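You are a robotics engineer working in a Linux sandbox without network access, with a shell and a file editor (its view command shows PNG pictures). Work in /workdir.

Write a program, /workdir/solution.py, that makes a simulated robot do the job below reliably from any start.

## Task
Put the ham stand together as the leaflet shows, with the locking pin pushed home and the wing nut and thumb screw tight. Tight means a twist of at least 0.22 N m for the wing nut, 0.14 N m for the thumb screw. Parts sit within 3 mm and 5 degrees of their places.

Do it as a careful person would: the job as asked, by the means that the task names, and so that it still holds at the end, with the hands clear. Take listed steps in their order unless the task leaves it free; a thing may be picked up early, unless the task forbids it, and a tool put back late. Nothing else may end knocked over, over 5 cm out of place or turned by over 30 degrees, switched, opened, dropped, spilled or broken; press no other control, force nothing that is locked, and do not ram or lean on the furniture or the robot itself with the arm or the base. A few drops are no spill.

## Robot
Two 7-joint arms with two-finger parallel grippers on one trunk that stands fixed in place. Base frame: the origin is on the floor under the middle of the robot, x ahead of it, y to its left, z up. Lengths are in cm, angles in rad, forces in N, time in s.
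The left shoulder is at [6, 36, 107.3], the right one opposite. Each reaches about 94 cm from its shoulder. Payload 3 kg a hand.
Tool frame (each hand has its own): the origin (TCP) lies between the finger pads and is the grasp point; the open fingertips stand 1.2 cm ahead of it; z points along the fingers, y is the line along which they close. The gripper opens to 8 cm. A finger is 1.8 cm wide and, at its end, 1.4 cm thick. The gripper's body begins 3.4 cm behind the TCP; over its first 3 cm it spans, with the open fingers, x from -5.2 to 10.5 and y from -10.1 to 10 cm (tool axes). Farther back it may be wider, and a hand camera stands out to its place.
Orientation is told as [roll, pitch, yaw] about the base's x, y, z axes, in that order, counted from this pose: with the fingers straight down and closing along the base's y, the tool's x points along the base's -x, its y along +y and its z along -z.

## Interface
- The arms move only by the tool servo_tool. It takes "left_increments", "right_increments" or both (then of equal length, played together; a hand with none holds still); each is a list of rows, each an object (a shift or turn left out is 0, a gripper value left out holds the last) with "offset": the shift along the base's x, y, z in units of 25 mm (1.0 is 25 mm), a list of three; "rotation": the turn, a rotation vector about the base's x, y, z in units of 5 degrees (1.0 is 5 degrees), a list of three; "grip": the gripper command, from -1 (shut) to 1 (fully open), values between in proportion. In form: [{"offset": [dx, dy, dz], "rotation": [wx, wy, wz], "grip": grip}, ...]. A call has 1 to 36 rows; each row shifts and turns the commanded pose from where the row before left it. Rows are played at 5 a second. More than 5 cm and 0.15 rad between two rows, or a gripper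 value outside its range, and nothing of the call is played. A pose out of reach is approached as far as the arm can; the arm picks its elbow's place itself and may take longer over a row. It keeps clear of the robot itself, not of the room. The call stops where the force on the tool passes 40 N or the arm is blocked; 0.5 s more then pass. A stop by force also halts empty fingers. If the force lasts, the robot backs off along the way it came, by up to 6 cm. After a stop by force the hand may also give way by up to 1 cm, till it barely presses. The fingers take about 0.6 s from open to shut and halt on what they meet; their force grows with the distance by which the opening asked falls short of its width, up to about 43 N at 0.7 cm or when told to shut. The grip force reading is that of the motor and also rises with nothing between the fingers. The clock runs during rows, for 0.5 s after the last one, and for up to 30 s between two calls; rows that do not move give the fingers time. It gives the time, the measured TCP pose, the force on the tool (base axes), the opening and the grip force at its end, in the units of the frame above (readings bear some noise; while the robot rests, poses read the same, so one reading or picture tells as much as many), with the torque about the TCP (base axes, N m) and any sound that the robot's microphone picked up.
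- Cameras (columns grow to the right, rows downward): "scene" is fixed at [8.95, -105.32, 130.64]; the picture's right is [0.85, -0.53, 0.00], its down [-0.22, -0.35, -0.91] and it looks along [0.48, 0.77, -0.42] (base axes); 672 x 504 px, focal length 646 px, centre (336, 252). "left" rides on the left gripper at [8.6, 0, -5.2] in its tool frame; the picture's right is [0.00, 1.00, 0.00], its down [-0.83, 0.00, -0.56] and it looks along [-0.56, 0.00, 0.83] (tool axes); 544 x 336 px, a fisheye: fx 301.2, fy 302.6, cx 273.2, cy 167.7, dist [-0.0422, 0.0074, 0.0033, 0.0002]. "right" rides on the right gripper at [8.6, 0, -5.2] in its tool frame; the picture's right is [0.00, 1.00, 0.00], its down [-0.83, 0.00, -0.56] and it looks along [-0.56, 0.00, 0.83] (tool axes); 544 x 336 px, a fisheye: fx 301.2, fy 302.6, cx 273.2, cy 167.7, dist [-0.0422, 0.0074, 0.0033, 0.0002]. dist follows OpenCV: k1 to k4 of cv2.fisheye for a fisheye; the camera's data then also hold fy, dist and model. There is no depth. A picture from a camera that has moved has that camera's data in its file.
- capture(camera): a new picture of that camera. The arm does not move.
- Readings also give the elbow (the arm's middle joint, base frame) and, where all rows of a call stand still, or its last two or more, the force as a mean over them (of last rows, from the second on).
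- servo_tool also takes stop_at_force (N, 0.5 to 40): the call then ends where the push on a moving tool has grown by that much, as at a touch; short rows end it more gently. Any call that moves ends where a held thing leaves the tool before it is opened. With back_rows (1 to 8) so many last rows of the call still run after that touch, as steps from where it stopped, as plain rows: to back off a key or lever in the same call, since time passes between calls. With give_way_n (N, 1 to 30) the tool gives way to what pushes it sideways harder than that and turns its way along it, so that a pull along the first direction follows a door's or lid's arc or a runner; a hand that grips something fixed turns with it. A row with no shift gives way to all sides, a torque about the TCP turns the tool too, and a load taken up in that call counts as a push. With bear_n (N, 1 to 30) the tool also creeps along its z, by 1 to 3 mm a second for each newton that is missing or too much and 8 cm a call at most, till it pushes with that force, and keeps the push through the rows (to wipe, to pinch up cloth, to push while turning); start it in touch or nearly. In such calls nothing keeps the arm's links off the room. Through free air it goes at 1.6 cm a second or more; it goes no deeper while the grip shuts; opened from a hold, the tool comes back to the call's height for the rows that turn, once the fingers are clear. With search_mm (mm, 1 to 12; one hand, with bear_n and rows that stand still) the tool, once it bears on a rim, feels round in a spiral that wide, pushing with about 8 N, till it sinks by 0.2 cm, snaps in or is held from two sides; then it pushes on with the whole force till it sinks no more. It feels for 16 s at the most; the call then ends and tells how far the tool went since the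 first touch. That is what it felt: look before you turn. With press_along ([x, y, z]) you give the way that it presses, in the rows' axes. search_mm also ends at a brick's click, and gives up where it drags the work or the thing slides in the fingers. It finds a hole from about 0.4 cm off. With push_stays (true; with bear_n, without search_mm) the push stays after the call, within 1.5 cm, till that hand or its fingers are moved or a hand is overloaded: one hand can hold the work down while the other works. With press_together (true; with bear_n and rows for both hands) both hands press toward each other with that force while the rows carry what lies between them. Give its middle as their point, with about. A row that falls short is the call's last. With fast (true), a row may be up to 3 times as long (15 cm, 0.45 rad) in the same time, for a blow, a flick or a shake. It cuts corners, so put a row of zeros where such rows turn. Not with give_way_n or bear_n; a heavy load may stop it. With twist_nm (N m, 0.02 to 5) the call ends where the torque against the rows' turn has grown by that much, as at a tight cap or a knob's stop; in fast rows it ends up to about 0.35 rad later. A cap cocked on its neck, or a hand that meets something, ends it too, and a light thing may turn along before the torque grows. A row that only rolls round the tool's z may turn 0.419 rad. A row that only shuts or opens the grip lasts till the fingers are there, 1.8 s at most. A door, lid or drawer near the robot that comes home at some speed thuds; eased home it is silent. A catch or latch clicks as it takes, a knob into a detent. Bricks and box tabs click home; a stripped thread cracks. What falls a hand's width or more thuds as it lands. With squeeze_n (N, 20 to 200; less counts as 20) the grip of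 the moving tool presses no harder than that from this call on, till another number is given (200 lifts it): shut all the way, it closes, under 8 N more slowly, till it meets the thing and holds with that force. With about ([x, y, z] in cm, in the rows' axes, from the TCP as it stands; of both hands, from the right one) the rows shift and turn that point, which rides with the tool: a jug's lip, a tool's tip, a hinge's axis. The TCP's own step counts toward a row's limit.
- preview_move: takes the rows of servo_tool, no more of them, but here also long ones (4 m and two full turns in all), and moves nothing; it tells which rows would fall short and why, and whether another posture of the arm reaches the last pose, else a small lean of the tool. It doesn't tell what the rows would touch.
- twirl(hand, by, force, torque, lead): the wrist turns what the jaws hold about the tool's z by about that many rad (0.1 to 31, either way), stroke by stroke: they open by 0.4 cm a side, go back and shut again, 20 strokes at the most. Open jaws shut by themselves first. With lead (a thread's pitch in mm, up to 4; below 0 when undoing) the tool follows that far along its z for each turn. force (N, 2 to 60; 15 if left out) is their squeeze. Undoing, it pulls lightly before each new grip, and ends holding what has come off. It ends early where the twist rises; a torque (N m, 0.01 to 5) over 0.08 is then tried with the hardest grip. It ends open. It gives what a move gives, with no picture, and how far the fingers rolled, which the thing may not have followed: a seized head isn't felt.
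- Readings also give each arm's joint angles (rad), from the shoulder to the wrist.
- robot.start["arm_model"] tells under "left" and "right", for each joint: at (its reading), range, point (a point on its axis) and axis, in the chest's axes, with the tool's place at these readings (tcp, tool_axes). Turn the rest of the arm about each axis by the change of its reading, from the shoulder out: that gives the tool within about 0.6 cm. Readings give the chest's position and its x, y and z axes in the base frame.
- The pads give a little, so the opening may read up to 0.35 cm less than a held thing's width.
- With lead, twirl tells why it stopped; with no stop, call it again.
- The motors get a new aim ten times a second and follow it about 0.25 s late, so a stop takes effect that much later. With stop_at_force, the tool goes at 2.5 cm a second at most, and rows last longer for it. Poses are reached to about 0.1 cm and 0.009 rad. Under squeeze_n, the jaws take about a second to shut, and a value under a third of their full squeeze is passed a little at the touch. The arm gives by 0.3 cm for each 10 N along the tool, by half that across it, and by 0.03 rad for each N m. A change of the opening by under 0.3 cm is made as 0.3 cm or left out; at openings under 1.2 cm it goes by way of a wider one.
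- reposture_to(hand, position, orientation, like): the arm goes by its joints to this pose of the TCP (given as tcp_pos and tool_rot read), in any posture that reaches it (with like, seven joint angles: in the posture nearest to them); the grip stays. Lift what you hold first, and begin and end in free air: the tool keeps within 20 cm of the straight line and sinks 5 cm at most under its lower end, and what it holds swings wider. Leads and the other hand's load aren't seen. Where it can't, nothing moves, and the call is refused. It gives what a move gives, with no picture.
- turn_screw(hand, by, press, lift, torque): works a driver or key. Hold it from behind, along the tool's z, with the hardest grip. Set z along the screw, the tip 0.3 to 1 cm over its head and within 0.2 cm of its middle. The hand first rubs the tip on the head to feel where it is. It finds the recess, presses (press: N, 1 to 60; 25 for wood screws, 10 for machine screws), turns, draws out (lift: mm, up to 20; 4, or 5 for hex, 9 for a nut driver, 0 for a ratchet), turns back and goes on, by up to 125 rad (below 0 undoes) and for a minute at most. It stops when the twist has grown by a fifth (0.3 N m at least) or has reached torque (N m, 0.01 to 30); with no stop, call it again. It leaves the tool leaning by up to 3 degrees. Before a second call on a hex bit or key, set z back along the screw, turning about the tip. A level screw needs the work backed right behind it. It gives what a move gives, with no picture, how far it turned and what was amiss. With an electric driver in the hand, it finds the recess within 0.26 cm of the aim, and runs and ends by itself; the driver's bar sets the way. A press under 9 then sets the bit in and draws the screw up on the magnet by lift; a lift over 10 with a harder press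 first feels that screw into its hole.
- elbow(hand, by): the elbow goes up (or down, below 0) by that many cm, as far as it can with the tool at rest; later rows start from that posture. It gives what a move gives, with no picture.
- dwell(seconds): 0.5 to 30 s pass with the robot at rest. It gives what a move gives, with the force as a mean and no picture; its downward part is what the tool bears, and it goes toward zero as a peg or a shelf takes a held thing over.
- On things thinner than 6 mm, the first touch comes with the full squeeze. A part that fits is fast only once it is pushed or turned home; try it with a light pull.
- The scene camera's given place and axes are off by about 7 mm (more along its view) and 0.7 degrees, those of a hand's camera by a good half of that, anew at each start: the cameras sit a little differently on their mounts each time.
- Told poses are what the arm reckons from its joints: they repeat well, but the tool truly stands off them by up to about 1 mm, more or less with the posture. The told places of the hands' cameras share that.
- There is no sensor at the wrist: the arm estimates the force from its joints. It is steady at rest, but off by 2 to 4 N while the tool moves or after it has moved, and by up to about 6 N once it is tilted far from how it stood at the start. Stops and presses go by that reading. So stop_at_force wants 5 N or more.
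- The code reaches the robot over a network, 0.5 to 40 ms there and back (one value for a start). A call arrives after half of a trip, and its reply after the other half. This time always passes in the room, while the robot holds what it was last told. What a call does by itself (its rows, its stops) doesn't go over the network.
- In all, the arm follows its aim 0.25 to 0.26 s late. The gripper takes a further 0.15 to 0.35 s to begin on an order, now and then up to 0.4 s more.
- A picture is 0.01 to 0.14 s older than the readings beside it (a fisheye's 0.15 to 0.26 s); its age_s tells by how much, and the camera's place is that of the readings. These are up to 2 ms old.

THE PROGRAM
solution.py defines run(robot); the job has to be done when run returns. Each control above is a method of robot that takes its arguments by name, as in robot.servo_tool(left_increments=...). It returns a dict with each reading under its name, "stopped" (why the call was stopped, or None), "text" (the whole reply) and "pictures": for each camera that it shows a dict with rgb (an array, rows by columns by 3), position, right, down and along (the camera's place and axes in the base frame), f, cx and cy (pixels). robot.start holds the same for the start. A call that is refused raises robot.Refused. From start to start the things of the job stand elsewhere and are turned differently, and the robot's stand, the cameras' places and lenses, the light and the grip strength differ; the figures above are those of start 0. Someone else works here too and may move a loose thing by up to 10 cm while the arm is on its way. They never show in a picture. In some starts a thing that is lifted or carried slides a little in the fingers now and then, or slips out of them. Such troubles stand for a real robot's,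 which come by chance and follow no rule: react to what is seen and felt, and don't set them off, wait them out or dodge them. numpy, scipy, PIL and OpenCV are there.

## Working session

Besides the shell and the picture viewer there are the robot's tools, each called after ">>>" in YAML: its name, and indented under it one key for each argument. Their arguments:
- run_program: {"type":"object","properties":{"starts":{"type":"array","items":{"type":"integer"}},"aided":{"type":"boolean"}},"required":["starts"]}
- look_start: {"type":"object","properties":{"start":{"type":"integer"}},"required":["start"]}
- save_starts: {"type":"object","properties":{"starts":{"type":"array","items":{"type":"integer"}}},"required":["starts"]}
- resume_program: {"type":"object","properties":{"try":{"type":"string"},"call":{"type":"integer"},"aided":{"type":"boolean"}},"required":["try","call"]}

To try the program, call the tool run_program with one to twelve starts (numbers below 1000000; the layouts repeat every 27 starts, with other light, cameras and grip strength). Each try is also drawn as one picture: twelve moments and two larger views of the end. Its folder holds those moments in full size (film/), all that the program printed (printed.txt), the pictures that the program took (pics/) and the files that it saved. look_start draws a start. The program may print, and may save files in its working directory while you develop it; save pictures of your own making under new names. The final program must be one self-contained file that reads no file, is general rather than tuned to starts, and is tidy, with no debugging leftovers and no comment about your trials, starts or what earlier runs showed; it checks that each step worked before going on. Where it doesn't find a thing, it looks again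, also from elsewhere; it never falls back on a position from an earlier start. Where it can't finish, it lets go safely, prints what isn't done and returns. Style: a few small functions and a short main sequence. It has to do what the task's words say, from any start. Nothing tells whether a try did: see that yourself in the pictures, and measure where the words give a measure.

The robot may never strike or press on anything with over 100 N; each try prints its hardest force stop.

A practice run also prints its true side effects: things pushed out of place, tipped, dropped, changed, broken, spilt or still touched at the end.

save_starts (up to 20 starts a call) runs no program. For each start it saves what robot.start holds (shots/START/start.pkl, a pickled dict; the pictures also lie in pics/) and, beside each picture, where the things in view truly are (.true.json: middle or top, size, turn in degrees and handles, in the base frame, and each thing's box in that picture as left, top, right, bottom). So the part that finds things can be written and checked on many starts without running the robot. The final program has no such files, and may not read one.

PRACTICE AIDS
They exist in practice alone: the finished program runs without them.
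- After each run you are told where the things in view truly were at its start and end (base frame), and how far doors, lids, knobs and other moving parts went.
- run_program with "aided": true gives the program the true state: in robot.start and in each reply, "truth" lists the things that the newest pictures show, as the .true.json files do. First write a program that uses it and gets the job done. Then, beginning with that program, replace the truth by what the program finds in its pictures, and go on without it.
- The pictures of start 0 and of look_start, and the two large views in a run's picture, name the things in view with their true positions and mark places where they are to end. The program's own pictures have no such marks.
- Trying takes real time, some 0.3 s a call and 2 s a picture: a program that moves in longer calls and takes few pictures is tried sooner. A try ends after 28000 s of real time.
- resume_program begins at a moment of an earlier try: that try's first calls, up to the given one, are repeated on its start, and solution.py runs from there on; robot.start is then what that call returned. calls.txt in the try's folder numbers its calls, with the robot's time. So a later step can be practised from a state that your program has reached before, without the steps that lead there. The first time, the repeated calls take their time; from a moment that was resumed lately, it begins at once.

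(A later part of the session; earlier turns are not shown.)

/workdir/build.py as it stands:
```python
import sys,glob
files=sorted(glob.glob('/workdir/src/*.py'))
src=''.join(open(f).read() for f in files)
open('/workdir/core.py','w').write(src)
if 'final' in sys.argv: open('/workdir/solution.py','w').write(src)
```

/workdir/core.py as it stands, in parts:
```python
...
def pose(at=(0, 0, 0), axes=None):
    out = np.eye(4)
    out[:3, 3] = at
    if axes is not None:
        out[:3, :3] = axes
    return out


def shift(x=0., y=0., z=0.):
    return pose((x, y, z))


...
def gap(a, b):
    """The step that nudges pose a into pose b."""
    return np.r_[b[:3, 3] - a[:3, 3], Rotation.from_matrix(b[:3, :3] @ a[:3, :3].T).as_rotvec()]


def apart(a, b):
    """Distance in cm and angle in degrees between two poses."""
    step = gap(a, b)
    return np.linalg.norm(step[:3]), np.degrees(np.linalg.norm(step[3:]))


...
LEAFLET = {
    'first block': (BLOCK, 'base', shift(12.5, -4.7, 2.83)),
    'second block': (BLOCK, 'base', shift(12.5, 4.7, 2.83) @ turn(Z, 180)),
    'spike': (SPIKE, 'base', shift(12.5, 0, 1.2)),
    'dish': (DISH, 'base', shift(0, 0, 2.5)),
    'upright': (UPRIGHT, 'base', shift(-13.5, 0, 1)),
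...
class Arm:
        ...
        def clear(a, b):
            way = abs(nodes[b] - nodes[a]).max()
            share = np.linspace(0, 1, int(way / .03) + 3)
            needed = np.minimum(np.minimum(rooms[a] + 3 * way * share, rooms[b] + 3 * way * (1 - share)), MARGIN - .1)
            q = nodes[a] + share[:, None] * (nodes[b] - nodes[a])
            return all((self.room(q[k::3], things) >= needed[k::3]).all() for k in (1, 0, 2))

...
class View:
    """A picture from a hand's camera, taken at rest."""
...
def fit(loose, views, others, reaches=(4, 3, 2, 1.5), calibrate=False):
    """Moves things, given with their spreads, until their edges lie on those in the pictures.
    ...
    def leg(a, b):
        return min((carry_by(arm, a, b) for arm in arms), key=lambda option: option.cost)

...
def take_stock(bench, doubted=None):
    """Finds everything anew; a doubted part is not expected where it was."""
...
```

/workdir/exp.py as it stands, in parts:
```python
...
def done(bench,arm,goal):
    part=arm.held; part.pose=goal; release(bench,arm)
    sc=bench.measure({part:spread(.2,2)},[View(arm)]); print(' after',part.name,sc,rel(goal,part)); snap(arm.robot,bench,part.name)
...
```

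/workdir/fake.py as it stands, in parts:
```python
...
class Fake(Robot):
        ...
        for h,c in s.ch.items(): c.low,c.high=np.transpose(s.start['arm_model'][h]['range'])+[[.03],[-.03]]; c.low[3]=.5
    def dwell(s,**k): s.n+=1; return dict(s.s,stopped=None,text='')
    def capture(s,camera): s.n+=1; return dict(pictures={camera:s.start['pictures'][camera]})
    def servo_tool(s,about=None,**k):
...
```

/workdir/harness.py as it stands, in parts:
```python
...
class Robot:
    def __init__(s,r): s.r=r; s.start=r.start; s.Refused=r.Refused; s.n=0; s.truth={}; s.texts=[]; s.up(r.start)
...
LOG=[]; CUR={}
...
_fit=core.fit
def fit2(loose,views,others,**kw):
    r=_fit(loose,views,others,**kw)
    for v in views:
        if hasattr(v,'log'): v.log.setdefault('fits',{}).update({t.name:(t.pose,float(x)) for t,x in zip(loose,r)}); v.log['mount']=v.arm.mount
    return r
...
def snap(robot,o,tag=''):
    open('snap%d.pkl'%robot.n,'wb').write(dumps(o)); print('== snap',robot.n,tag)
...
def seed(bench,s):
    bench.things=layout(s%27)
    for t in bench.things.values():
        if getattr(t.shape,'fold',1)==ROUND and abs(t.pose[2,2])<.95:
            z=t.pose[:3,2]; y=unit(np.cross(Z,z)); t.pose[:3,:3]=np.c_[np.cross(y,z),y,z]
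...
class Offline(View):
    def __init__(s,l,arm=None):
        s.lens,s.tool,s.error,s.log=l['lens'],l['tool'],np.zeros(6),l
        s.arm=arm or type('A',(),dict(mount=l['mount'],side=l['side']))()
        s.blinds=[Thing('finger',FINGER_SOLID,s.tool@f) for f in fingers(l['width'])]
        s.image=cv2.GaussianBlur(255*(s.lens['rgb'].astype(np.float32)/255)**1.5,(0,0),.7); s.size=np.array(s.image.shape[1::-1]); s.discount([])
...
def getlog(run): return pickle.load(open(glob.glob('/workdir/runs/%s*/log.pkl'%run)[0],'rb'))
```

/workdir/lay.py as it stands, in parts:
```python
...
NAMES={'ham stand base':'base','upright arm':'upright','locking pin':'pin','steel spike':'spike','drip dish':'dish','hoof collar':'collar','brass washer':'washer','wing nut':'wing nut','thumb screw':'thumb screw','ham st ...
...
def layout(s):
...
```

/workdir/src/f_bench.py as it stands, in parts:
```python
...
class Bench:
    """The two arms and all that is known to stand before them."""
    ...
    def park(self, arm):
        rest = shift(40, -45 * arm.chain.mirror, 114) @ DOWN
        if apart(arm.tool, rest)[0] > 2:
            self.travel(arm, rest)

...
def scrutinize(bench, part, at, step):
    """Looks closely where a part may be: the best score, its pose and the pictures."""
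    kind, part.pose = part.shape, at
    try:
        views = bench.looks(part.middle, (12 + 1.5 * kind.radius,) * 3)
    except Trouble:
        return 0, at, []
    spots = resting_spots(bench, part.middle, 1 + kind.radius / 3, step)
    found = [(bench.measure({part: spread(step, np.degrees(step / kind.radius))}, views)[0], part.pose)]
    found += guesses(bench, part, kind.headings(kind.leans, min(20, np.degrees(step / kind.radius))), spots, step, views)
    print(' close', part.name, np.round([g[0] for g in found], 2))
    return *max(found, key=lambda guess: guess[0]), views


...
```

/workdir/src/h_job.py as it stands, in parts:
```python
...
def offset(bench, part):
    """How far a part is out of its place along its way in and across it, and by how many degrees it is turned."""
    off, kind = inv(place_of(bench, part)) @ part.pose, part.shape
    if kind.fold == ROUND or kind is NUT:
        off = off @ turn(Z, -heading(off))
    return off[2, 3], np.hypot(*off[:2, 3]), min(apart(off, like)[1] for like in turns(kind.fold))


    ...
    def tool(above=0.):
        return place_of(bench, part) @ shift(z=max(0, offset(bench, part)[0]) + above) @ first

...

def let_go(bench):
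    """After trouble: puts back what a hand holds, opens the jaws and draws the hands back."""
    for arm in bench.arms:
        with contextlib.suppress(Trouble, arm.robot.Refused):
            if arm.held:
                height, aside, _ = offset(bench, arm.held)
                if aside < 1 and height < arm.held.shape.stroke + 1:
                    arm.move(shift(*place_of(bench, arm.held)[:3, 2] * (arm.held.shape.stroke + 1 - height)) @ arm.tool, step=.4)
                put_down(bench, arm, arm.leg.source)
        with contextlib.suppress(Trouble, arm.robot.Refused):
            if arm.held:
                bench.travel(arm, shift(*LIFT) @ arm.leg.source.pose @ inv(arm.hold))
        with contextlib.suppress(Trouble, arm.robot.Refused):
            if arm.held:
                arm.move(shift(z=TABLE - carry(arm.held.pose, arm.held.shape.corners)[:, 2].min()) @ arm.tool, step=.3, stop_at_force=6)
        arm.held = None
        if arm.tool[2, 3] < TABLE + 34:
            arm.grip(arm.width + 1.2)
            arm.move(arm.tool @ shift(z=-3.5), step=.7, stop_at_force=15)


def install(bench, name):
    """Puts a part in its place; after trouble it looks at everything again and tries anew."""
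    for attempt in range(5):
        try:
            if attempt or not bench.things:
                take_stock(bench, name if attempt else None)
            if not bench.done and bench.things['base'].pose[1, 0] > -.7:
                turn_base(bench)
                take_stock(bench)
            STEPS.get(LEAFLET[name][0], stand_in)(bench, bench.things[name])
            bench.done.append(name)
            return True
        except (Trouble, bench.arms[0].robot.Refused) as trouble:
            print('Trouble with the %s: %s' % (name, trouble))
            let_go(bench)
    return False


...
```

```bash
cd /workdir; cat > dv.py <<'E'
"dev only: runs core.run with a trace file, snapshots and a picture log"
from harness import *
import harness,builtins
TR=open('trace.txt','w',buffering=1); T0=time.time()
def tr(*a):
    r=CUR.get('robot'); builtins.print('%4d %4.0f %4.0f'%(r.n,r.last.get('clock',0),time.time()-T0) if r else '',*a,file=TR)
harness.print=tr
def both(*a): tr(*a); builtins.print(CUR['robot'].n,*a)
core.print=both
def wrap(o,name,pre=None,post=None):
    f=getattr(o,name)
    def g(*a,**k):
        x=pre(*a,**k) if pre else None
        r=f(*a,**k)
        if post: post(r,x,*a,**k)
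        return r
    setattr(o,name,g)
def terr(t):
    c=[np.array(x['centre']) for x in CUR['robot'].last.get('truth') or [] if NAMES.get(x['name']) and NAMES[x['name']] in t.name]
    return str(min((t.middle-x for x in c),key=np.linalg.norm).round(1)) if c else ''
def fmt(g): return '%s %s'%(g[:3].round(2),np.degrees(g[3:]).round(1))
def postm(r,x,bench,loose,views,**k):
    if sys._getframe(2).f_code.co_name not in('guesses','confirm'):
        for t,sc,b in zip(loose,r,x): tr('    fit@%s v%d %s %.2f d%s e%s'%(sys._getframe(2).f_code.co_name,len(LOG)-1,t.name,sc,fmt(gap(b@shift(*t.shape.middle),t.pose@shift(*t.shape.middle))),terr(t)))
wrap(Bench,'measure',lambda b,loose,*a,**k:[t.pose for t in loose],postm)
def prepick(bench,leg,part): tr('  pick',part.name,leg.arm.side,'cost %.1f w%.2f'%(leg.cost,leg.grasp.width),'at',leg.grasp.tool[:3,3].round(2),'z',leg.grasp.tool[:3,2].round(2),'to',leg.target.pose[:3,3].round())
wrap(core,'pick',prepick,lambda r,x,b,leg,p:tr('   held',leg.arm.width,'tilt %.0f'%np.degrees(np.arccos(-leg.arm.tool[2,2].clip(-1,1)))))
wrap(core,'lower',None,lambda r,x,arm,goal,over:tr('   lowered',fmt(gap(goal,arm.held.pose))))
def postbear(r,x,arm,*a,**k): tr('   bear',arm.side,a[1],k.get('search_mm',''),fmt(gap(x,arm.tool)),r[arm.side+'_contact_force'],np.round(offset(CUR['bench'],arm.held),2) if arm.held else '')
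wrap(Arm,'bear',lambda arm,*a,**k:arm.tool,postbear)
wrap(Arm,'twist',None,lambda r,x,arm,n:n>1 and tr('   twist',n,round(r,2),arm.width))
wrap(core,'stroke',lambda arm,*a:arm.tool,lambda r,x,arm,arc,pace,idle,t:tr('   stroke %.0f of %d idle %.2f w%.2f'%(apart(x,arm.tool)[1],arc,np.median(idle),arm.width),CUR['robot'].last[arm.side+'_contact_force'],r))
wrap(core,'inspect',None,lambda r,x,b,arm,p,*a:tr('   inspected',np.round(offset(b,p),2)))
wrap(core,'take_stock',lambda *a:tr('stock',a[1:]),lambda r,x,b,*a:(tr('stocked'),snap(CUR['robot'],b,'stock')))
wrap(core,'scrutinize',None,lambda r,x,b,p,*a:tr('   close',p.name,round(r[0],2),r[1][:3,3].round(1)))
wrap(core,'calibrate',None,lambda r,x,b,v:tr('   cal',r.round(2),' '.join(t.name[:3]+terr(t) for t in b.things.values())))
wrap(core,'let_go',lambda b:tr('   at',' '.join('%s:%d'%(f.name,f.lineno) for f in traceback.extract_tb(sys.exc_info()[2]) if f.name!='g')))
def preinstall(b,name): CUR.update(bench=b,tag=name); tr('INSTALL',name)
def postinstall(r,x,b,name): snap(CUR['robot'],b,name); pickle.dump(LOG,open('log.pkl','wb'))
wrap(core,'install',preinstall,postinstall)
def go(f):
    def run(robot):
        CUR['robot']=robot=Robot(robot)
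        try: f(robot)
        except Exception: both(traceback.format_exc()[-900:])
        finally: pickle.dump(LOG,open('log.pkl','wb')); both('clock %.0f real %.0f'%(robot.last.get('clock',0),time.time()-T0))
    return run
E
python - <<'E'
def sub(f,a,b,c=1):
    s=open(f).read(); assert a in s,(f,a); open(f,'w').write(s.replace(a,b,c))
sub('src/h_job.py',"for attempt in range(5):","for attempt in range(ATTEMPTS):")
sub('src/h_job.py',"def let_go(bench):","ATTEMPTS = 5\n\n\ndef let_go(bench):")
sub('src/f_bench.py',"    print(' close', part.name, np.round([g[0] for g in found], 2))\n","")
E
cat > solution.py <<'E'
import sys; sys.path.insert(0,'/workdir')
from dv import *
core.ATTEMPTS=2
@go
def run(robot):
    bench=Bench(robot)
    for name in LEAFLET:
        for arm in bench.arms: arm.shunned.clear()
        if not core.install(bench,name):
            if name in('upright','collar') or bench.missing: break
            bench.done.append(name)
    for arm in bench.arms: bench.park(arm)
E
python build.py; mkdir -p /tmp/w_start0 && cd /tmp/w_start0 && cat > t.py <<'E'
import sys; sys.path.insert(0,'/workdir')
from fake import *
import dv,warnings; warnings.simplefilter('ignore')
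core.rough_fit=lambda*a:0
core.take_stock=lambda b,*a:seed(b,0)
_p=core.pick
def pick(b,leg,p): leg.arm.robot.r.want=leg.grasp.width; _p(b,leg,p)
core.pick=pick
Fake.dwell=lambda s,**k:dict(s.s,stopped=None,text='')
exec(open('/workdir/solution.py').read()); run(Fake(0))
E
OMP_NUM_THREADS=1 python t.py 2>&1 | tail; tail -30 trace.txt
```

```text
    ~~~~~^^^^^^^
  File "/workdir/core.py", line 586, in __init__
    self.lens = arm.robot.capture(camera=arm.side)['pictures'][arm.side]
                ~~~~~~~~~~~~~~~~~^^^^^^^^^^^^^^^^^
  File "/workdir/harness.py", line 18, in g
    ex=[l for l in r['text'].split('\n') if l.strip() and 'joints allow' not in l and not l.startswith(('left_','right_','chest','clock','head'))]
                   ~^^^^^^^^
KeyError: 'text'

5 clock 0 real 2
   0    0    0 INSTALL first block
   0    0    2   pick first block left cost 5.4 w6.00 at [ 0.   -0.7   4.09] z [ 0.    0.26 -0.97] to [ 60. -26.  83.]
   5    0    2 grasp.width; _p(b,leg,p)
                                                             ~~^^^^^^^^^
  File "/workdir/dv.py", line 14, in g
    r=f(*a,**k)
  File "/workdir/core.py", line 1124, in pick
    if bench.measure({part: on_top(.3, np.degrees(.3 / part.shape.radius))}, [View(arm)])[0] < FAINT:
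                                                                              ~~~~^^^^^
  File "/workdir/harness.py", line 31, in init
    _init(s,arm); b=CUR.get('bench')
    ~~~~~^^^^^^^
  File "/workdir/core.py", line 586, in __init__
    self.lens = arm.robot.capture(camera=arm.side)['pictures'][arm.side]
                ~~~~~~~~~~~~~~~~~^^^^^^^^^^^^^^^^^
  File "/workdir/harness.py", line 18, in g
    ex=[l for l in r['text'].split('\n') if l.strip() and 'joints allow' not in l and not l.startswith(('left_','right_','chest','clock','head'))]
                   ~^^^^^^^^
KeyError: 'text'

   5    0    2 clock 0 real 2
```

```bash
cd /workdir; sed -i "s/return dict(pictures={camera:s.start\['pictures'\]\[camera\]})/return dict(text='',pictures={camera:s.start['pictures'][camera]})/" fake.py; sed -i "s/    def dwell(s,\*\*k): s.n+=1; return dict(s.s,stopped=None,text='')/    def dwell(s,**k): s.n+=1; return dict(s.s,stopped=None,text='')/" fake.py; cd /tmp/w_start0; OMP_NUM_THREADS=1 python t.py 2>&1 | tail; tail -50 trace.txt
```

```text
302 Trouble with the wing nut: the wing nut is not in its place
389 Trouble with the wing nut: the wing nut is not in its place
426 Trouble with the thumb screw: the thumb screw is not in its place
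464 Trouble with the thumb screw: the thumb screw is not in its place
467 clock 0 real 125
 370    0  117     fit@hover v71 upright 0.50 d[0. 0. 0.] [0. 0. 0.] e
 373    0  117     fit@hover v72 wing nut 0.50 d[0. 0. 0.] [0. 0. 0.] e
 373    0  117     fit@hover v72 upright 0.50 d[0. 0. 0.] [0. 0. 0.] e
 376    0  117    bear left 5  [-0.  0.  0.] [-0. -0. -0.] [0.0, 0.0, 0.0] [1.53 0.   0.  ]
 380    0  117     fit@inspect v73 wing nut 0.50 d[0. 0. 0.] [0. 0. 0.] e
 380    0  117     fit@inspect v73 upright 0.50 d[0. 0. 0.] [0. 0. 0.] e
 383    0  118     fit@inspect v74 wing nut 0.50 d[0. 0. 0.] [0. 0. 0.] e
 383    0  118     fit@inspect v74 upright 0.50 d[0. 0. 0.] [0. 0. 0.] e
 386    0  118     fit@inspect v75 wing nut 0.50 d[0. 0. 0.] [0. 0. 0.] e
 386    0  118     fit@inspect v75 upright 0.50 d[0. 0. 0.] [0. 0. 0.] e
 389    0  118 Trouble with the wing nut: the wing nut is not in its place
 389    0  118    at install:1455 screw_on:1411 inspect:1262
 391    0  119 == snap 391 wing nut
 391    0  119 INSTALL thumb screw
 391    0  120   pick thumb screw left cost 0.8 w2.90 at [0.1  0.   3.94] z [-0.26  0.   -0.97] to [67. 28. 87.]
 395    0  120     fit@pick v77 thumb screw 0.50 d[0. 0. 0.] [0. 0. 0.] e
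 403    0  120     fit@pick v78 thumb screw 0.50 d[0. 0. 0.] [0. 0. 0.] e
 403    0  120    held 2.82 tilt 15
 406    0  120     fit@hover v79 thumb screw 0.50 d[0. 0. 0.] [0. 0. 0.] e
 406    0  120     fit@hover v79 collar 0.50 d[0. 0. 0.] [0. 0. 0.] e
 409    0  120     fit@hover v80 thumb screw 0.50 d[0. 0. 0.] [0. 0. 0.] e
 409    0  120     fit@hover v80 collar 0.50 d[0. 0. 0.] [0. 0. 0.] e
 412    0  120    bear left 5  [0. 0. 0.] [-0.  0. -0.] [0.0, 0.0, 0.0] [2.6 0.  0. ]
 416    0  120     fit@inspect v81 thumb screw 0.50 d[0. 0. 0.] [0. 0. 0.] e
 416    0  120     fit@inspect v81 collar 0.50 d[0. 0. 0.] [0. 0. 0.] e
 419    0  121     fit@inspect v82 thumb screw 0.50 d[0. 0. 0.] [0. 0. 0.] e
 419    0  121     fit@inspect v82 collar 0.50 d[0. 0. 0.] [0. 0. 0.] e
 422    0  121     fit@inspect v83 thumb screw 0.50 d[0. 0. 0.] [0. 0. 0.] e
 422    0  121     fit@inspect v83 collar 0.50 d[0. 0. 0.] [0. 0. 0.] e
 426    0  121 Trouble with the thumb screw: the thumb screw is not in its place
 426    0  121    at install:1455 screw_on:1411 inspect:1262
 428    0  123   pick thumb screw left cost 0.8 w2.90 at [0.1  0.   3.94] z [-0.26  0.   -0.97] to [67. 28. 87.]
 433    0  123     fit@pick v85 thumb screw 0.50 d[0. 0. 0.] [0. 0. 0.] e
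 441    0  123     fit@pick v86 thumb screw 0.50 d[0. 0. 0.] [0. 0. 0.] e
 441    0  123    held 2.82 tilt 15
 444    0  124     fit@hover v87 thumb screw 0.50 d[0. 0. 0.] [0. 0. 0.] e
 444    0  124     fit@hover v87 collar 0.50 d[0. 0. 0.] [0. 0. 0.] e
 447    0  124     fit@hover v88 thumb screw 0.50 d[0. 0. 0.] [0. 0. 0.] e
 447    0  124     fit@hover v88 collar 0.50 d[0. 0. 0.] [0. 0. 0.] e
 450    0  124    bear left 5  [ 0.  0. -0.] [-0.  0. -0.] [0.0, 0.0, 0.0] [2.6 0.  0. ]
 454    0  124     fit@inspect v89 thumb screw 0.50 d[0. 0. 0.] [0. 0. 0.] e
 454    0  124     fit@inspect v89 collar 0.50 d[0. 0. 0.] [0. 0. 0.] e
 457    0  124     fit@inspect v90 thumb screw 0.50 d[0. 0. 0.] [0. 0. 0.] e
 457    0  124     fit@inspect v90 collar 0.50 d[0. 0. 0.] [0. 0. 0.] e
 460    0  124     fit@inspect v91 thumb screw 0.50 d[0. 0. 0.] [0. 0. 0.] e
 460    0  124     fit@inspect v91 collar 0.50 d[0. 0. 0.] [0. 0. 0.] e
 464    0  125 Trouble with the thumb screw: the thumb screw is not in its place
 464    0  125    at install:1455 screw_on:1411 inspect:1262
 466    0  125 == snap 466 thumb screw
 467    0  125 clock 0 real 125
```

>>> run_program:
  starts: [0,1,2,10]
  aided: true

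```text
start 0: the program ran to its end; ended at 76 s after 33 calls; force stops 0; side effects: none; picture: runs/028_start0/film.png
truly, at the start (base frame, cm): ham stand base middle [63.9, -13.6, 83.5], turned -86.0 degrees; upright arm middle [75.0, 37.1, 92.4], turned -90.0 degrees; locking pin middle [60.6, 22.0, 83.2], turned -90.0 degrees; cradle block middle [76.4, 22.5, 83.6], turned -90.0 degrees; cradle block middle [76.4, 14.5, 83.6], turned -90.0 degrees; steel spike middle [69.5, 12.5, 82.9], turned -90.0 degrees; drip dish middle [58.7, 37.5, 82.4], turned -90.0 degrees; hoof collar middle [67.0, 31.5, 85.3], turned -90.0 degrees; brass washer middle [58.5, 16.2, 82.4], turned -90.0 degrees; wing nut middle [71.7, 20.2, 82.1], turned 88.0 degrees; thumb screw middle [63.0, 12.5, 82.5], turned -90.0 degrees; ham stand parts board middle [66.5, 27.0, 81.7], turned -90.0 degrees; coffee pot middle [64.0, 58.0, 90.0], turned -40.0 degrees
truly, at the end (base frame, cm): ham stand base middle [63.9, -13.6, 83.5], turned -86.0 degrees; upright arm middle [75.0, 37.1, 92.4], turned -90.0 degrees; locking pin middle [60.6, 22.0, 83.2], turned -90.0 degrees; cradle block middle [76.4, 22.5, 83.6], turned -90.0 degrees; cradle block middle [76.4, 14.5, 83.6], turned -90.0 degrees; steel spike middle [69.5, 12.5, 82.9], turned -90.0 degrees; drip dish middle [58.7, 37.5, 82.4], turned -90.0 degrees; hoof collar middle [67.0, 31.5, 85.3], turned -90.0 degrees; brass washer middle [58.5, 16.2, 82.4], turned -90.0 degrees; wing nut middle [71.7, 20.2, 82.1], turned 88.0 degrees; thumb screw middle [63.0, 12.5, 82.5], turned -90.0 degrees; ball of churro dough middle [85.8, -24.7, 82.2], turned 180.0 degrees; small clay dish middle [90.0, -5.0, 81.8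], turned 180.0 degrees; coffee pot middle [64.0, 58.0, 90.0], turned -40.0 degrees; ball of churro dough middle [93.0, -24.7, 82.3], turned -180.0 degrees; ripe tomato middle [90.2, 11.1, 82.5], turned 180.0 degrees
33  try: f(robot)
         ~^^^^^^^
  File "solution.py", line 9, in run
    if not core.install(bench,name):
           ~~~~~~~~~~~~^^^^^^^^^^^^
  File "/workdir/dv.py", line 14, in g
    r=f(*a,**k)
  File "/workdir/core.py", line 1451, in install
    take_stock(bench, name if attempt else None)
    ~~~~~~~~~~^^^^^^^^^^^^^^^^^^^^^^^^^^^^^^^^^^
  File "/workdir/dv.py", line 14, in g
    r=f(*a,**k)
  File "/workdir/core.py", line 1077, in take_stock
    views = find_tops(bench, old)
  File "/workdir/core.py", line 1029, in find_tops
    if calibrate(bench, views)[:2].min() < SEEN:
       ~~~~~~~~~^^^^^^^^^^^^^^
  File "/workdir/dv.py", line 14, in g
    r=f(*a,**k)
  File "/workdir/core.py", line 1007, in calibrate
    return fit(loose, views, list(loose), (14, 10, 7, 5, 3, 2, 1.5, 1.5)[4 * (len(loose) > 2):], calibrate=True)
TypeError: fit2() takes 3 positional arguments but 4 were given

33 clock 76 real 129

start 1: the program ran to its end; ended at 75 s after 32 calls; force stops 0; side effects: none; picture: runs/028_start1/film.png
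truly, at the start (base frame, cm): ham stand base middle [69.8, -33.8, 83.5], turned -92.0 degrees; upright arm middle [75.0, 17.1, 92.4], turned -90.0 degrees; locking pin middle [60.6, 2.0, 83.2], turned -90.0 degrees; cradle block middle [76.4, 2.5, 83.6], turned -90.0 degrees; cradle block middle [76.4, -5.5, 83.6], turned -90.0 degrees; steel spike middle [69.5, -7.5, 82.9], turned -90.0 degrees; drip dish middle [57.4, 10.4, 82.4], turned 94.0 degrees; hoof collar middle [67.0, 11.5, 85.3], turned -90.0 degrees; brass washer middle [58.5, -3.8, 82.4], turned -90.0 degrees; wing nut middle [69.7, 19.9, 82.1], turned 5.0 degrees; thumb screw middle [63.0, -7.5, 82.5], turned -90.0 degrees; ham stand parts board middle [66.5, 7.0, 81.7], turned -90.0 degrees; coffee pot middle [64.0, 38.0, 90.0], turned -40.0 degrees
truly, at the end (base frame, cm): ham stand base middle [69.8, -33.8, 83.5], turned -92.0 degrees; upright arm middle [75.0, 17.1, 92.4], turned -90.0 degrees; locking pin middle [60.6, 2.0, 83.2], turned -90.0 degrees; cradle block middle [76.4, 2.5, 83.6], turned -90.0 degrees; cradle block middle [76.4, -5.5, 83.6], turned -90.0 degrees; steel spike middle [69.5, -7.5, 82.9], turned -90.0 degrees; drip dish middle [57.4, 10.4, 82.4], turned 94.0 degrees; hoof collar middle [67.0, 11.5, 85.3], turned -90.0 degrees; brass washer middle [58.5, -3.8, 82.4], turned -90.0 degrees; thumb screw middle [63.0, -7.5, 82.5], turned -90.0 degrees; ball of churro dough middle [85.8, -44.7, 82.2], turned 180.0 degrees; coffee pot middle [64.0, 38.0, 90.0], turned -40.0 degrees; small clay dish middle [90.0, -25.0, 81.8], turned 180.0 degrees; ball of churro dough middle [93.0, -44.7, 82.3], turned -180.0 degrees; ripe tomato middle [90.2, -8.9, 82.5], turned 180.0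 degrees; ripe tomato middle [84.7, -2.0, 82.4], turned -150.0 degrees
32  try: f(robot)
         ~^^^^^^^
  File "solution.py", line 9, in run
    if not core.install(bench,name):
           ~~~~~~~~~~~~^^^^^^^^^^^^
  File "/workdir/dv.py", line 14, in g
    r=f(*a,**k)
  File "/workdir/core.py", line 1451, in install
    take_stock(bench, name if attempt else None)
    ~~~~~~~~~~^^^^^^^^^^^^^^^^^^^^^^^^^^^^^^^^^^
  File "/workdir/dv.py", line 14, in g
    r=f(*a,**k)
  File "/workdir/core.py", line 1077, in take_stock
    views = find_tops(bench, old)
  File "/workdir/core.py", line 1029, in find_tops
    if calibrate(bench, views)[:2].min() < SEEN:
       ~~~~~~~~~^^^^^^^^^^^^^^
  File "/workdir/dv.py", line 14, in g
    r=f(*a,**k)
  File "/workdir/core.py", line 1007, in calibrate
    return fit(loose, views, list(loose), (14, 10, 7, 5, 3, 2, 1.5, 1.5)[4 * (len(loose) > 2):], calibrate=True)
TypeError: fit2() takes 3 positional arguments but 4 were given

32 clock 75 real 128

start 2: the program ran to its end; ended at 75 s after 33 calls; force stops 0; side effects: none; picture: runs/028_start2/film.png
truly, at the start (base frame, cm): ham stand base middle [67.2, -17.8, 83.5], turned 92.0 degrees; upright arm middle [77.9, 29.6, 92.4], turned 104.0 degrees; locking pin middle [60.7, 17.0, 83.2], turned -90.0 degrees; cradle block middle [76.4, 17.5, 83.6], turned -90.0 degrees; cradle block middle [76.4, 9.5, 83.6], turned -90.0 degrees; steel spike middle [69.5, 7.5, 82.9], turned -90.0 degrees; drip dish middle [58.7, 32.5, 82.4], turned -90.0 degrees; hoof collar middle [67.0, 26.5, 85.3], turned -90.0 degrees; brass washer middle [58.5, 11.2, 82.4], turned -90.0 degrees; wing nut middle [52.9, 11.0, 81.1], turned -179.0 degrees; thumb screw middle [63.0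, 7.5, 82.5], turned -90.0 degrees; coffee pot middle [64.0, 53.0, 90.0], turned -40.0 degrees; ball of churro dough middle [85.8, -29.7, 82.2], turned 180.0 degrees; ham stand parts board middle [66.5, 22.0, 81.7], turned -90.0 degrees; small clay dish middle [90.0, -10.0, 81.8], turned 180.0 degrees; ball of churro dough middle [93.0, -29.8, 82.3], turned -180.0 degrees
truly, at the end (base frame, cm): ham stand base middle [67.2, -17.8, 83.5], turned 92.0 degrees; upright arm middle [77.9, 29.6, 92.4], turned 104.0 degrees; locking pin middle [60.7, 17.0, 83.2], turned -90.0 degrees; cradle block middle [76.4, 17.5, 83.6], turned -90.0 degrees; cradle block middle [76.4, 9.5, 83.6], turned -90.0 degrees; steel spike middle [69.5, 7.5, 82.9], turned -90.0 degrees; drip dish middle [58.7, 32.5, 82.4], turned -90.0 degrees; hoof collar middle [67.0, 26.5, 85.3], turned -90.0 degrees; brass washer middle [58.5, 11.2, 82.4], turned -90.0 degrees; wing nut middle [52.9, 11.0, 81.1], turned -179.0 degrees; thumb screw middle [63.0, 7.5, 82.5], turned -90.0 degrees; small clay dish middle [90.0, -10.0, 81.8], turned 180.0 degrees; ball of churro dough middle [85.8, -29.7, 82.2], turned 180.0 degrees; coffee pot middle [64.0, 53.0, 90.0], turned -40.0 degrees; ripe tomato middle [90.2, 6.1, 82.5], turned 180.0 degrees; ball of churro dough middle [93.0, -29.8, 82.3], turned -180.0 degrees
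33  try: f(robot)
         ~^^^^^^^
  File "solution.py", line 9, in run
    if not core.install(bench,name):
           ~~~~~~~~~~~~^^^^^^^^^^^^
  File "/workdir/dv.py", line 14, in g
    r=f(*a,**k)
  File "/workdir/core.py", line 1451, in install
    take_stock(bench, name if attempt else None)
    ~~~~~~~~~~^^^^^^^^^^^^^^^^^^^^^^^^^^^^^^^^^^
  File "/workdir/dv.py", line 14, in g
    r=f(*a,**k)
  File "/workdir/core.py", line 1077, in take_stock
    views = find_tops(bench, old)
  File "/workdir/core.py", line 1029, in find_tops
    if calibrate(bench, views)[:2].min() < SEEN:
       ~~~~~~~~~^^^^^^^^^^^^^^
  File "/workdir/dv.py", line 14, in g
    r=f(*a,**k)
  File "/workdir/core.py", line 1007, in calibrate
    return fit(loose, views, list(loose), (14, 10, 7, 5, 3, 2, 1.5, 1.5)[4 * (len(loose) > 2):], calibrate=True)
TypeError: fit2() takes 3 positional arguments but 4 were given

33 clock 74 real 123

start 10: the program ran to its end; ended at 82 s after 33 calls; force stops 0; side effects: none; picture: runs/028_start10/film.png
truly, at the start (base frame, cm): ham stand base middle [72.8, -15.0, 83.5], turned -91.0 degrees; upright arm middle [80.0, 37.1, 92.4], turned -90.0 degrees; locking pin middle [65.7, 22.0, 83.2], turned -90.0 degrees; cradle block middle [81.4, 22.5, 83.6], turned -90.0 degrees; cradle block middle [81.4, 14.5, 83.6], turned -90.0 degrees; steel spike middle [74.5, 12.5, 82.9], turned -90.0 degrees; drip dish middle [63.7, 37.5, 82.4], turned -90.0 degrees; hoof collar middle [72.0, 31.5, 85.3], turned -90.0 degrees; brass washer middle [63.5, 16.2, 82.4], turned -90.0 degrees; wing nut middle [63.0, 27.5, 82.5], turned 0.0 degrees; thumb screw middle [58.0, 7.9, 81.5], turned -147.0 degrees; ham stand parts board middle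 [71.5, 27.0, 81.7], turned -90.0 degrees; coffee pot middle [69.0, 58.0, 90.0], turned -40.0 degrees
truly, at the end (base frame, cm): ham stand base middle [72.8, -15.0, 83.5], turned -91.0 degrees; upright arm middle [80.0, 37.1, 92.4], turned -90.0 degrees; locking pin middle [65.7, 22.0, 83.2], turned -90.0 degrees; cradle block middle [81.4, 22.5, 83.6], turned -90.0 degrees; cradle block middle [81.4, 14.5, 83.6], turned -90.0 degrees; steel spike middle [74.5, 12.5, 82.9], turned -90.0 degrees; drip dish middle [63.7, 37.5, 82.4], turned -90.0 degrees; hoof collar middle [72.0, 31.5, 85.3], turned -90.0 degrees; brass washer middle [63.5, 16.2, 82.4], turned -90.0 degrees; wing nut middle [63.0, 27.5, 82.5], turned 0.0 degrees; thumb screw middle [58.0, 7.9, 81.5], turned -147.0 degrees; ball of churro dough middle [90.8, -24.7, 82.2], turned 180.0 degrees; small clay dish middle [95.0, -5.0, 81.8], turned 180.0 degrees; ball of churro dough middle [98.0, -24.8, 82.3], turned -180.0 degrees; juice glass middle [95.0, -38.0, 83.3], turned 180.0 degrees; ripe tomato middle [95.2, 11.1, 82.5], turned 180.0 degrees
33  try: f(robot)
         ~^^^^^^^
  File "solution.py", line 9, in run
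    if not core.install(bench,name):
           ~~~~~~~~~~~~^^^^^^^^^^^^
  File "/workdir/dv.py", line 14, in g
    r=f(*a,**k)
  File "/workdir/core.py", line 1451, in install
    take_stock(bench, name if attempt else None)
    ~~~~~~~~~~^^^^^^^^^^^^^^^^^^^^^^^^^^^^^^^^^^
  File "/workdir/dv.py", line 14, in g
    r=f(*a,**k)
  File "/workdir/core.py", line 1077, in take_stock
    views = find_tops(bench, old)
  File "/workdir/core.py", line 1029, in find_tops
    if calibrate(bench, views)[:2].min() < SEEN:
       ~~~~~~~~~^^^^^^^^^^^^^^
  File "/workdir/dv.py", line 14, in g
    r=f(*a,**k)
  File "/workdir/core.py", line 1007, in calibrate
    return fit(loose, views, list(loose), (14, 10, 7, 5, 3, 2, 1.5, 1.5)[4 * (len(loose) > 2):], calibrate=True)
TypeError: fit2() takes 3 positional arguments but 4 were given

33 clock 82 real 138
```

```bash
cd /workdir; sed -i 's/def fit2(loose,views,others,\*\*kw):/def fit2(loose,views,others,*a,**kw):/; s/r=_fit(loose,views,others,\*\*kw)/r=_fit(loose,views,others,*a,**kw)/' harness.py; cat runs/028_start0/trace.txt | head; cd /tmp/w_start0; cat > t2.py <<'E'
import sys; sys.path.insert(0,'/workdir')
import harness; from harness import *
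real=core.fit
from fake import Fake
core.fit=real
import dv,warnings; warnings.simplefilter('ignore')
L=getlog('028_start10'); it=itertools.chain(L,itertools.cycle(L[2:]))
def init(s,arm):
    l=next(it); a=[a for a in CUR['bench'].arms if a.side==l['side']][0]; Offline.__init__(s,l,a); LOG.append(l)
View.__init__=init
CUR['robot']=r=Robot(Fake(10)); CUR['bench']=b=Bench(r); core.take_stock(b)
T=layout(10)
for n,t in b.things.items(): print(n,(t.middle-T[n].middle).round(2))
E
OMP_NUM_THREADS=1 python t2.py 2>&1 | tail -20; cat trace.txt
```

```text
   0    0    0 INSTALL first block
   0    0    0 stock (None,)
  33   76  129  try: f(robot)
         ~^^^^^^^
  File "solution.py", line 9, in run
    if not core.install(bench,name):
           ~~~~~~~~~~~~^^^^^^^^^^^^
  File "/workdir/dv.py", line 14, in g
    r=f(*a,**k)
  File "/workdir/core.py", line 1451, in install
board [-0.03 -0.08 -0.01]
base [-0.02 -0.07  0.04]
upright [-0.05 -0.04  0.09]
pin [-0.14 -0.12  0.02]
spike [-0.02 -0.11  0.08]
first block [-0.01 -0.1   0.07]
second block [-0.02 -0.09  0.06]
washer [-0.04 -0.09  0.07]
collar [-0.04 -0.06  0.11]
thumb screw [ 0.03 -0.09  0.16]
wing nut [-0.07 -0.12  0.11]
dish [-0.01 -0.14 -0.06]
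   0    0    0 stock ()
  13    0   16    cal [0.49 0.54] boa bas
  17    0   41     fit@scrutinize v12 collar 0.58 d[ 0.02 -0.01 -0.07] [ 0.1 -0.2  0.2] e
  17    0   44    close collar 0.58 [72.  31.4 81.4]
  20    0   55     fit@scrutinize v15 thumb screw 0.44 d[ 0.03 -0.02  0.02] [-1.   1.   0.1] e
  20    0   56    close thumb screw 0.45 [59.4  6.3 81.8]
  23    0   74     fit@scrutinize v18 wing nut 0.59 d[-0.06  0.02  0.19] [ 0.9 -4.2 -0.2] e
  23    0   76    close wing nut 0.59 [63.  27.4 81.6]
  26    0   84     fit@scrutinize v21 dish 0.62 d[ 0.13 -0.08  0.06] [ 0.8  7.4 -0.1] e
  26    0   85    close dish 0.62 [63.6 37.3 81.3]
  29    0   93    cal [0.62 0.54 0.62 0.46 0.54 0.55 0.57 0.58 0.56 0.52 0.62 0.6 ] boa bas upr pin spi fir sec was col thu win dis
  29    0   93 stocked
  29    0   93 == snap 29 stock
```

>>> run_program:
  starts: [0,1,2,10]
  aided: true

```text
start 0: the program ran to its end; ended at 2167 s after 1091 calls; force stops 0; side effects: none; picture: runs/029_start0/film.png
truly, at the start (base frame, cm): ham stand base middle [63.9, -13.6, 83.5], turned -86.0 degrees; upright arm middle [75.0, 37.1, 92.4], turned -90.0 degrees; locking pin middle [60.6, 22.0, 83.2], turned -90.0 degrees; cradle block middle [76.4, 22.5, 83.6], turned -90.0 degrees; cradle block middle [76.4, 14.5, 83.6], turned -90.0 degrees; steel spike middle [69.5, 12.5, 82.9], turned -90.0 degrees; drip dish middle [58.7, 37.5, 82.4], turned -90.0 degrees; hoof collar middle [67.0, 31.5, 85.3], turned -90.0 degrees; brass washer middle [58.5, 16.2, 82.4], turned -90.0 degrees; wing nut middle [71.7, 20.2, 82.1], turned 88.0 degrees; thumb screw middle [63.0, 12.5, 82.5], turned -90.0 degrees; ham stand parts board middle [66.5, 27.0, 81.7], turned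 -90.0 degrees; coffee pot middle [64.0, 58.0, 90.0], turned -40.0 degrees
truly, at the end (base frame, cm): ham stand base middle [63.9, -13.6, 83.5], turned -86.0 degrees; upright arm middle [72.1, 35.6, 85.9], turned -103.0 degrees; locking pin middle [54.4, 14.9, 82.4], turned 67.0 degrees; cradle block middle [71.5, 26.8, 82.9], turned -79.0 degrees; cradle block middle [60.1, -26.3, 84.3], turned -86.0 degrees; steel spike middle [64.8, -26.1, 83.5], turned 82.0 degrees; drip dish middle [64.0, -13.6, 83.3], turned -86.0 degrees; hoof collar middle [68.4, 4.7, 86.7], turned 94.0 degrees; brass washer middle [57.3, 18.6, 82.4], turned -83.0 degrees; wing nut middle [67.8, 24.1, 82.2], turned 171.0 degrees; thumb screw middle [62.2, 15.5, 82.5], turned -83.0 degrees; leaflet middle [67.8, -60.2, 93.3], turned -93.0 degrees; coffee pot middle [64.0, 58.0, 90.0], turned -40.0 degrees; ball of churro dough middle [85.8, -24.7, 82.2], turned 180.0 degrees; ham stand parts board middle [63.8, 30.4, 81.7], turned -83.0 degrees
truly, parts that move: tomato mill crank turns from 0 (shut) to 360 (open) degrees: 0 at the start, 0 to 0 on the way, 0 at the end; tuesday lid of the morning pill box turns from 0 (shut) to 110 (open) degrees: -0 at the start, -0 to -0 on the way, -0 at the end; monday lid of the morning pill box turns from 0 (shut) to 110 (open) degrees: -0 at the start, -0 to -0 on the way, -0 at the end
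269 Trouble with the second block: the second block gets no nearer to its place
468 Trouble with the second block: the second block gets no nearer to its place
682 Trouble with the dish: the upright is not in sight
989 Trouble with the upright: the wing nut is not in sight
1091 .leans, min(20, np.degrees(step / kind.radius))), spots, step, views)
             ~~~~~~~^^^^^^^^^^^^^^^^^^^^^^^^^^^^^^^^^^^^^^^^^^^^^^^^^^^^^^^^^^^^^^^^^^^^^^^^^^^^^^^^^^^^^^^^^^^^^^^^^^^^^
  File "/workdir/core.py", line 995, in guesses
    for thing.pose in search(thing.shape, poses, spots, step, views, 6):
                      ~~~~~~^^^^^^^^^^^^^^^^^^^^^^^^^^^^^^^^^^^^^^^^^^^
  File "/workdir/core.py", line 705, in search
    cells = np.unique(np.floor((spots - spots.min(0)) / max(13, 1.2 * shape.radius)), axis=0, return_inverse=True)[1]
                                        ~~~~~~~~~^^^
    return umr_minimum(a, axis, None, out, keepdims, initial, where)
ValueError: zero-size array to reduction operation minimum which has no identity

1091 clock 2167 real 3199

start 1: the program ran to its end; ended at 2629 s after 1352 calls; force stops 1, the hardest at 40 N; side effects: none; picture: runs/029_start1/film.png
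truly, at the start (base frame, cm): ham stand base middle [69.8, -33.8, 83.5], turned -92.0 degrees; upright arm middle [75.0, 17.1, 92.4], turned -90.0 degrees; locking pin middle [60.6, 2.0, 83.2], turned -90.0 degrees; cradle block middle [76.4, 2.5, 83.6], turned -90.0 degrees; cradle block middle [76.4, -5.5, 83.6], turned -90.0 degrees; steel spike middle [69.5, -7.5, 82.9], turned -90.0 degrees; drip dish middle [57.4, 10.4, 82.4], turned 94.0 degrees; hoof collar middle [67.0, 11.5, 85.3], turned -90.0 degrees; brass washer middle [58.5, -3.8, 82.4], turned -90.0 degrees; wing nut middle [69.7, 19.9, 82.1], turned 5.0 degrees; thumb screw middle [63.0, -7.5, 82.5], turned -90.0 degrees; ham stand parts board middle [66.5, 7.0, 81.7], turned -90.0 degrees; coffee pot middle [64.0, 38.0, 90.0], turned -40.0 degrees
truly, at the end (base frame, cm): ham stand base middle [71.1, -33.7, 83.5], turned -96.0 degrees; upright arm middle [72.3, -22.6, 92.0], turned -97.0 degrees; locking pin middle [61.7, 2.0, 83.2], turned -89.0 degrees; cradle block middle [74.3, -46.7, 84.3], turned 84.0 degrees; cradle block middle [65.2, -45.7, 84.3], turned -96.0 degrees; steel spike middle [69.8, -46.1, 83.5], turned 176.0 degrees; drip dish middle [71.1, -33.7, 83.3], turned 84.0 degrees; hoof collar middle [72.4, -22.6, 104.9], turned -94.0 degrees; brass washer middle [58.1, -3.4, 82.4], turned -97.0 degrees; wing nut middle [72.6, -19.7, 103.0], turned 24.0 degrees; thumb screw middle [70.0, -43.2, 84.9], turned -85.0 degrees; coffee pot middle [64.0, 38.0, 90.0], turned -40.0 degrees
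truly, parts that move: churro maker crank turns from 0 (shut) to 360 (open) degrees: 0 at the start, 0 to 0 on the way, 0 at the end
199 Trouble with the upright: the base is not where it was
304 Trouble with the pin: the right hand finds no room to hold the base
413 Trouble with the pin: the pin does not go home
452 Trouble with the collar: the upright is not where it was
564 Trouble with the washer: the washer has slipped out
606 Trouble with the washer: the right arm finds no free way
687 Trouble with the wing nut: the thumb screw is not in sight
1230 Trouble with the wing nut: the wing nut does not get tight
1271 Trouble with the thumb screw: the thumb screw is not in its place
1346 Trouble with the thumb screw: there is no way to grasp the thumb screw and carry it to its place
1352 clock 2629 real 3884

start 2: the program ran to its end; ended at 1848 s after 908 calls; force stops 0; side effects: dough ball was pushed out of place; dough ball was pushed out of place; pulp dish was pushed out of place; picture: runs/029_start2/film.png
truly, at the start (base frame, cm): ham stand base middle [67.2, -17.8, 83.5], turned 92.0 degrees; upright arm middle [77.9, 29.6, 92.4], turned 104.0 degrees; locking pin middle [60.7, 17.0, 83.2], turned -90.0 degrees; cradle block middle [76.4, 17.5, 83.6], turned -90.0 degrees; cradle block middle [76.4, 9.5, 83.6], turned -90.0 degrees; steel spike middle [69.5, 7.5, 82.9], turned -90.0 degrees; drip dish middle [58.7, 32.5, 82.4], turned -90.0 degrees; hoof collar middle [67.0, 26.5, 85.3], turned -90.0 degrees; brass washer middle [58.5, 11.2, 82.4], turned -90.0 degrees; wing nut middle [52.9, 11.0, 81.1], turned -179.0 degrees; thumb screw middle [63.0, 7.5, 82.5], turned -90.0 degrees; coffee pot middle [64.0, 53.0, 90.0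], turned -40.0 degrees; ball of churro dough middle [85.8, -29.7, 82.2], turned 180.0 degrees; ham stand parts board middle [66.5, 22.0, 81.7], turned -90.0 degrees; small clay dish middle [90.0, -10.0, 81.8], turned 180.0 degrees; ball of churro dough middle [93.0, -29.8, 82.3], turned -180.0 degrees
truly, at the end (base frame, cm): ham stand base middle [65.6, -9.3, 83.5], turned 162.0 degrees; upright arm middle [76.1, -12.8, 92.0], turned 162.0 degrees; locking pin middle [60.2, 18.7, 83.2], turned -92.0 degrees; cradle block middle [75.8, 18.7, 83.6], turned -92.0 degrees; cradle block middle [75.6, 10.7, 83.6], turned -92.0 degrees; steel spike middle [53.7, -5.3, 83.5], turned 43.0 degrees; drip dish middle [65.6, -9.3, 83.3], turned -18.0 degrees; hoof collar middle [76.1, -12.8, 104.9], turned 161.0 degrees; brass washer middle [78.9, -13.6, 101.7], turned 125.0 degrees; wing nut middle [59.9, -1.5, 83.6], turned -168.0 degrees; thumb screw middle [70.3, -5.1, 84.4], turned -83.0 degrees; coffee pot middle [64.0, 53.0, 90.0], turned -40.0 degrees; leaflet middle [67.5, -62.0, 93.3], turned -86.0 degrees
truly, parts that move: tomato mill crank turns from 0 (shut) to 360 (open) degrees: 0 at the start, 0 to 0 on the way, 0 at the end
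87 Trouble with the first block: the base does not slide round
140 Trouble with the first block: the base does not slide round
165 Trouble with the second block: the base is not where it was
230 Trouble with the second block: the hand met something on its way to the second block
524 Trouble with the pin: the thumb screw is not in sight
716 Trouble with the pin: the pin gets no nearer to its place
823 Trouble with the wing nut: the right arm finds no free way
902 Trouble with the wing nut: the thumb screw is not in sight
908 clock 1848 real 2529

start 10: the program ran to its end; ended at 2212 s after 1221 calls; force stops 4, the hardest at 61 N; side effects: ham screw on the floor; picture: runs/029_start10/film.png
truly, at the start (base frame, cm): ham stand base middle [72.8, -15.0, 83.5], turned -91.0 degrees; upright arm middle [80.0, 37.1, 92.4], turned -90.0 degrees; locking pin middle [65.7, 22.0, 83.2], turned -90.0 degrees; cradle block middle [81.4, 22.5, 83.6], turned -90.0 degrees; cradle block middle [81.4, 14.5, 83.6], turned -90.0 degrees; steel spike middle [74.5, 12.5, 82.9], turned -90.0 degrees; drip dish middle [63.7, 37.5, 82.4], turned -90.0 degrees; hoof collar middle [72.0, 31.5, 85.3], turned -90.0 degrees; brass washer middle [63.5, 16.2, 82.4], turned -90.0 degrees; wing nut middle [63.0, 27.5, 82.5], turned 0.0 degrees; thumb screw middle [58.0, 7.9, 81.5], turned -147.0 degrees; ham stand parts board middle [71.5, 27.0, 81.7], turned -90.0 degrees; coffee pot middle [69.0, 58.0, 90.0], turned -40.0 degrees
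truly, at the end (base frame, cm): ham stand base middle [78.6, -20.6, 83.5], turned -91.0 degrees; upright arm middle [78.7, -9.4, 92.0], turned -91.0 degrees; locking pin middle [73.8, -12.7, 83.8], turned -5.0 degrees; cradle block middle [81.3, 22.5, 83.6], turned -90.0 degrees; cradle block middle [73.9, -33.1, 84.3], turned -90.0 degrees; steel spike middle [80.2, -35.4, 84.2], turned 36.0 degrees; drip dish middle [78.7, -20.6, 83.3], turned 90.0 degrees; hoof collar middle [78.7, -9.5, 104.9], turned -89.0 degrees; brass washer middle [63.7, 16.7, 82.4], turned -94.0 degrees; wing nut middle [78.7, -6.5, 103.0], turned 164.0 degrees; thumb screw middle [39.9, 25.5, 1.6], turned -4.0 degrees; coffee pot middle [69.0, 58.0, 90.0], turned -40.0 degrees; leaflet middle [69.5, -60.0, 93.3], turned -90.0 degrees
131 Trouble with the second block: the second block has slipped out
325 Trouble with the second block: the second block gets no nearer to its place
574 Trouble with the pin: the pin gets no nearer to its place
780 Trouble with the pin: the pin gets no nearer to its place
830 Trouble with the washer: the washer has slipped out
866 Trouble with the washer: the right arm finds no free way
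1151 Trouble with the thumb screw: the thumb screw is not in sight
1215 Trouble with the thumb screw: the thumb screw is not in sight
1221 clock 2212 real 3204
```

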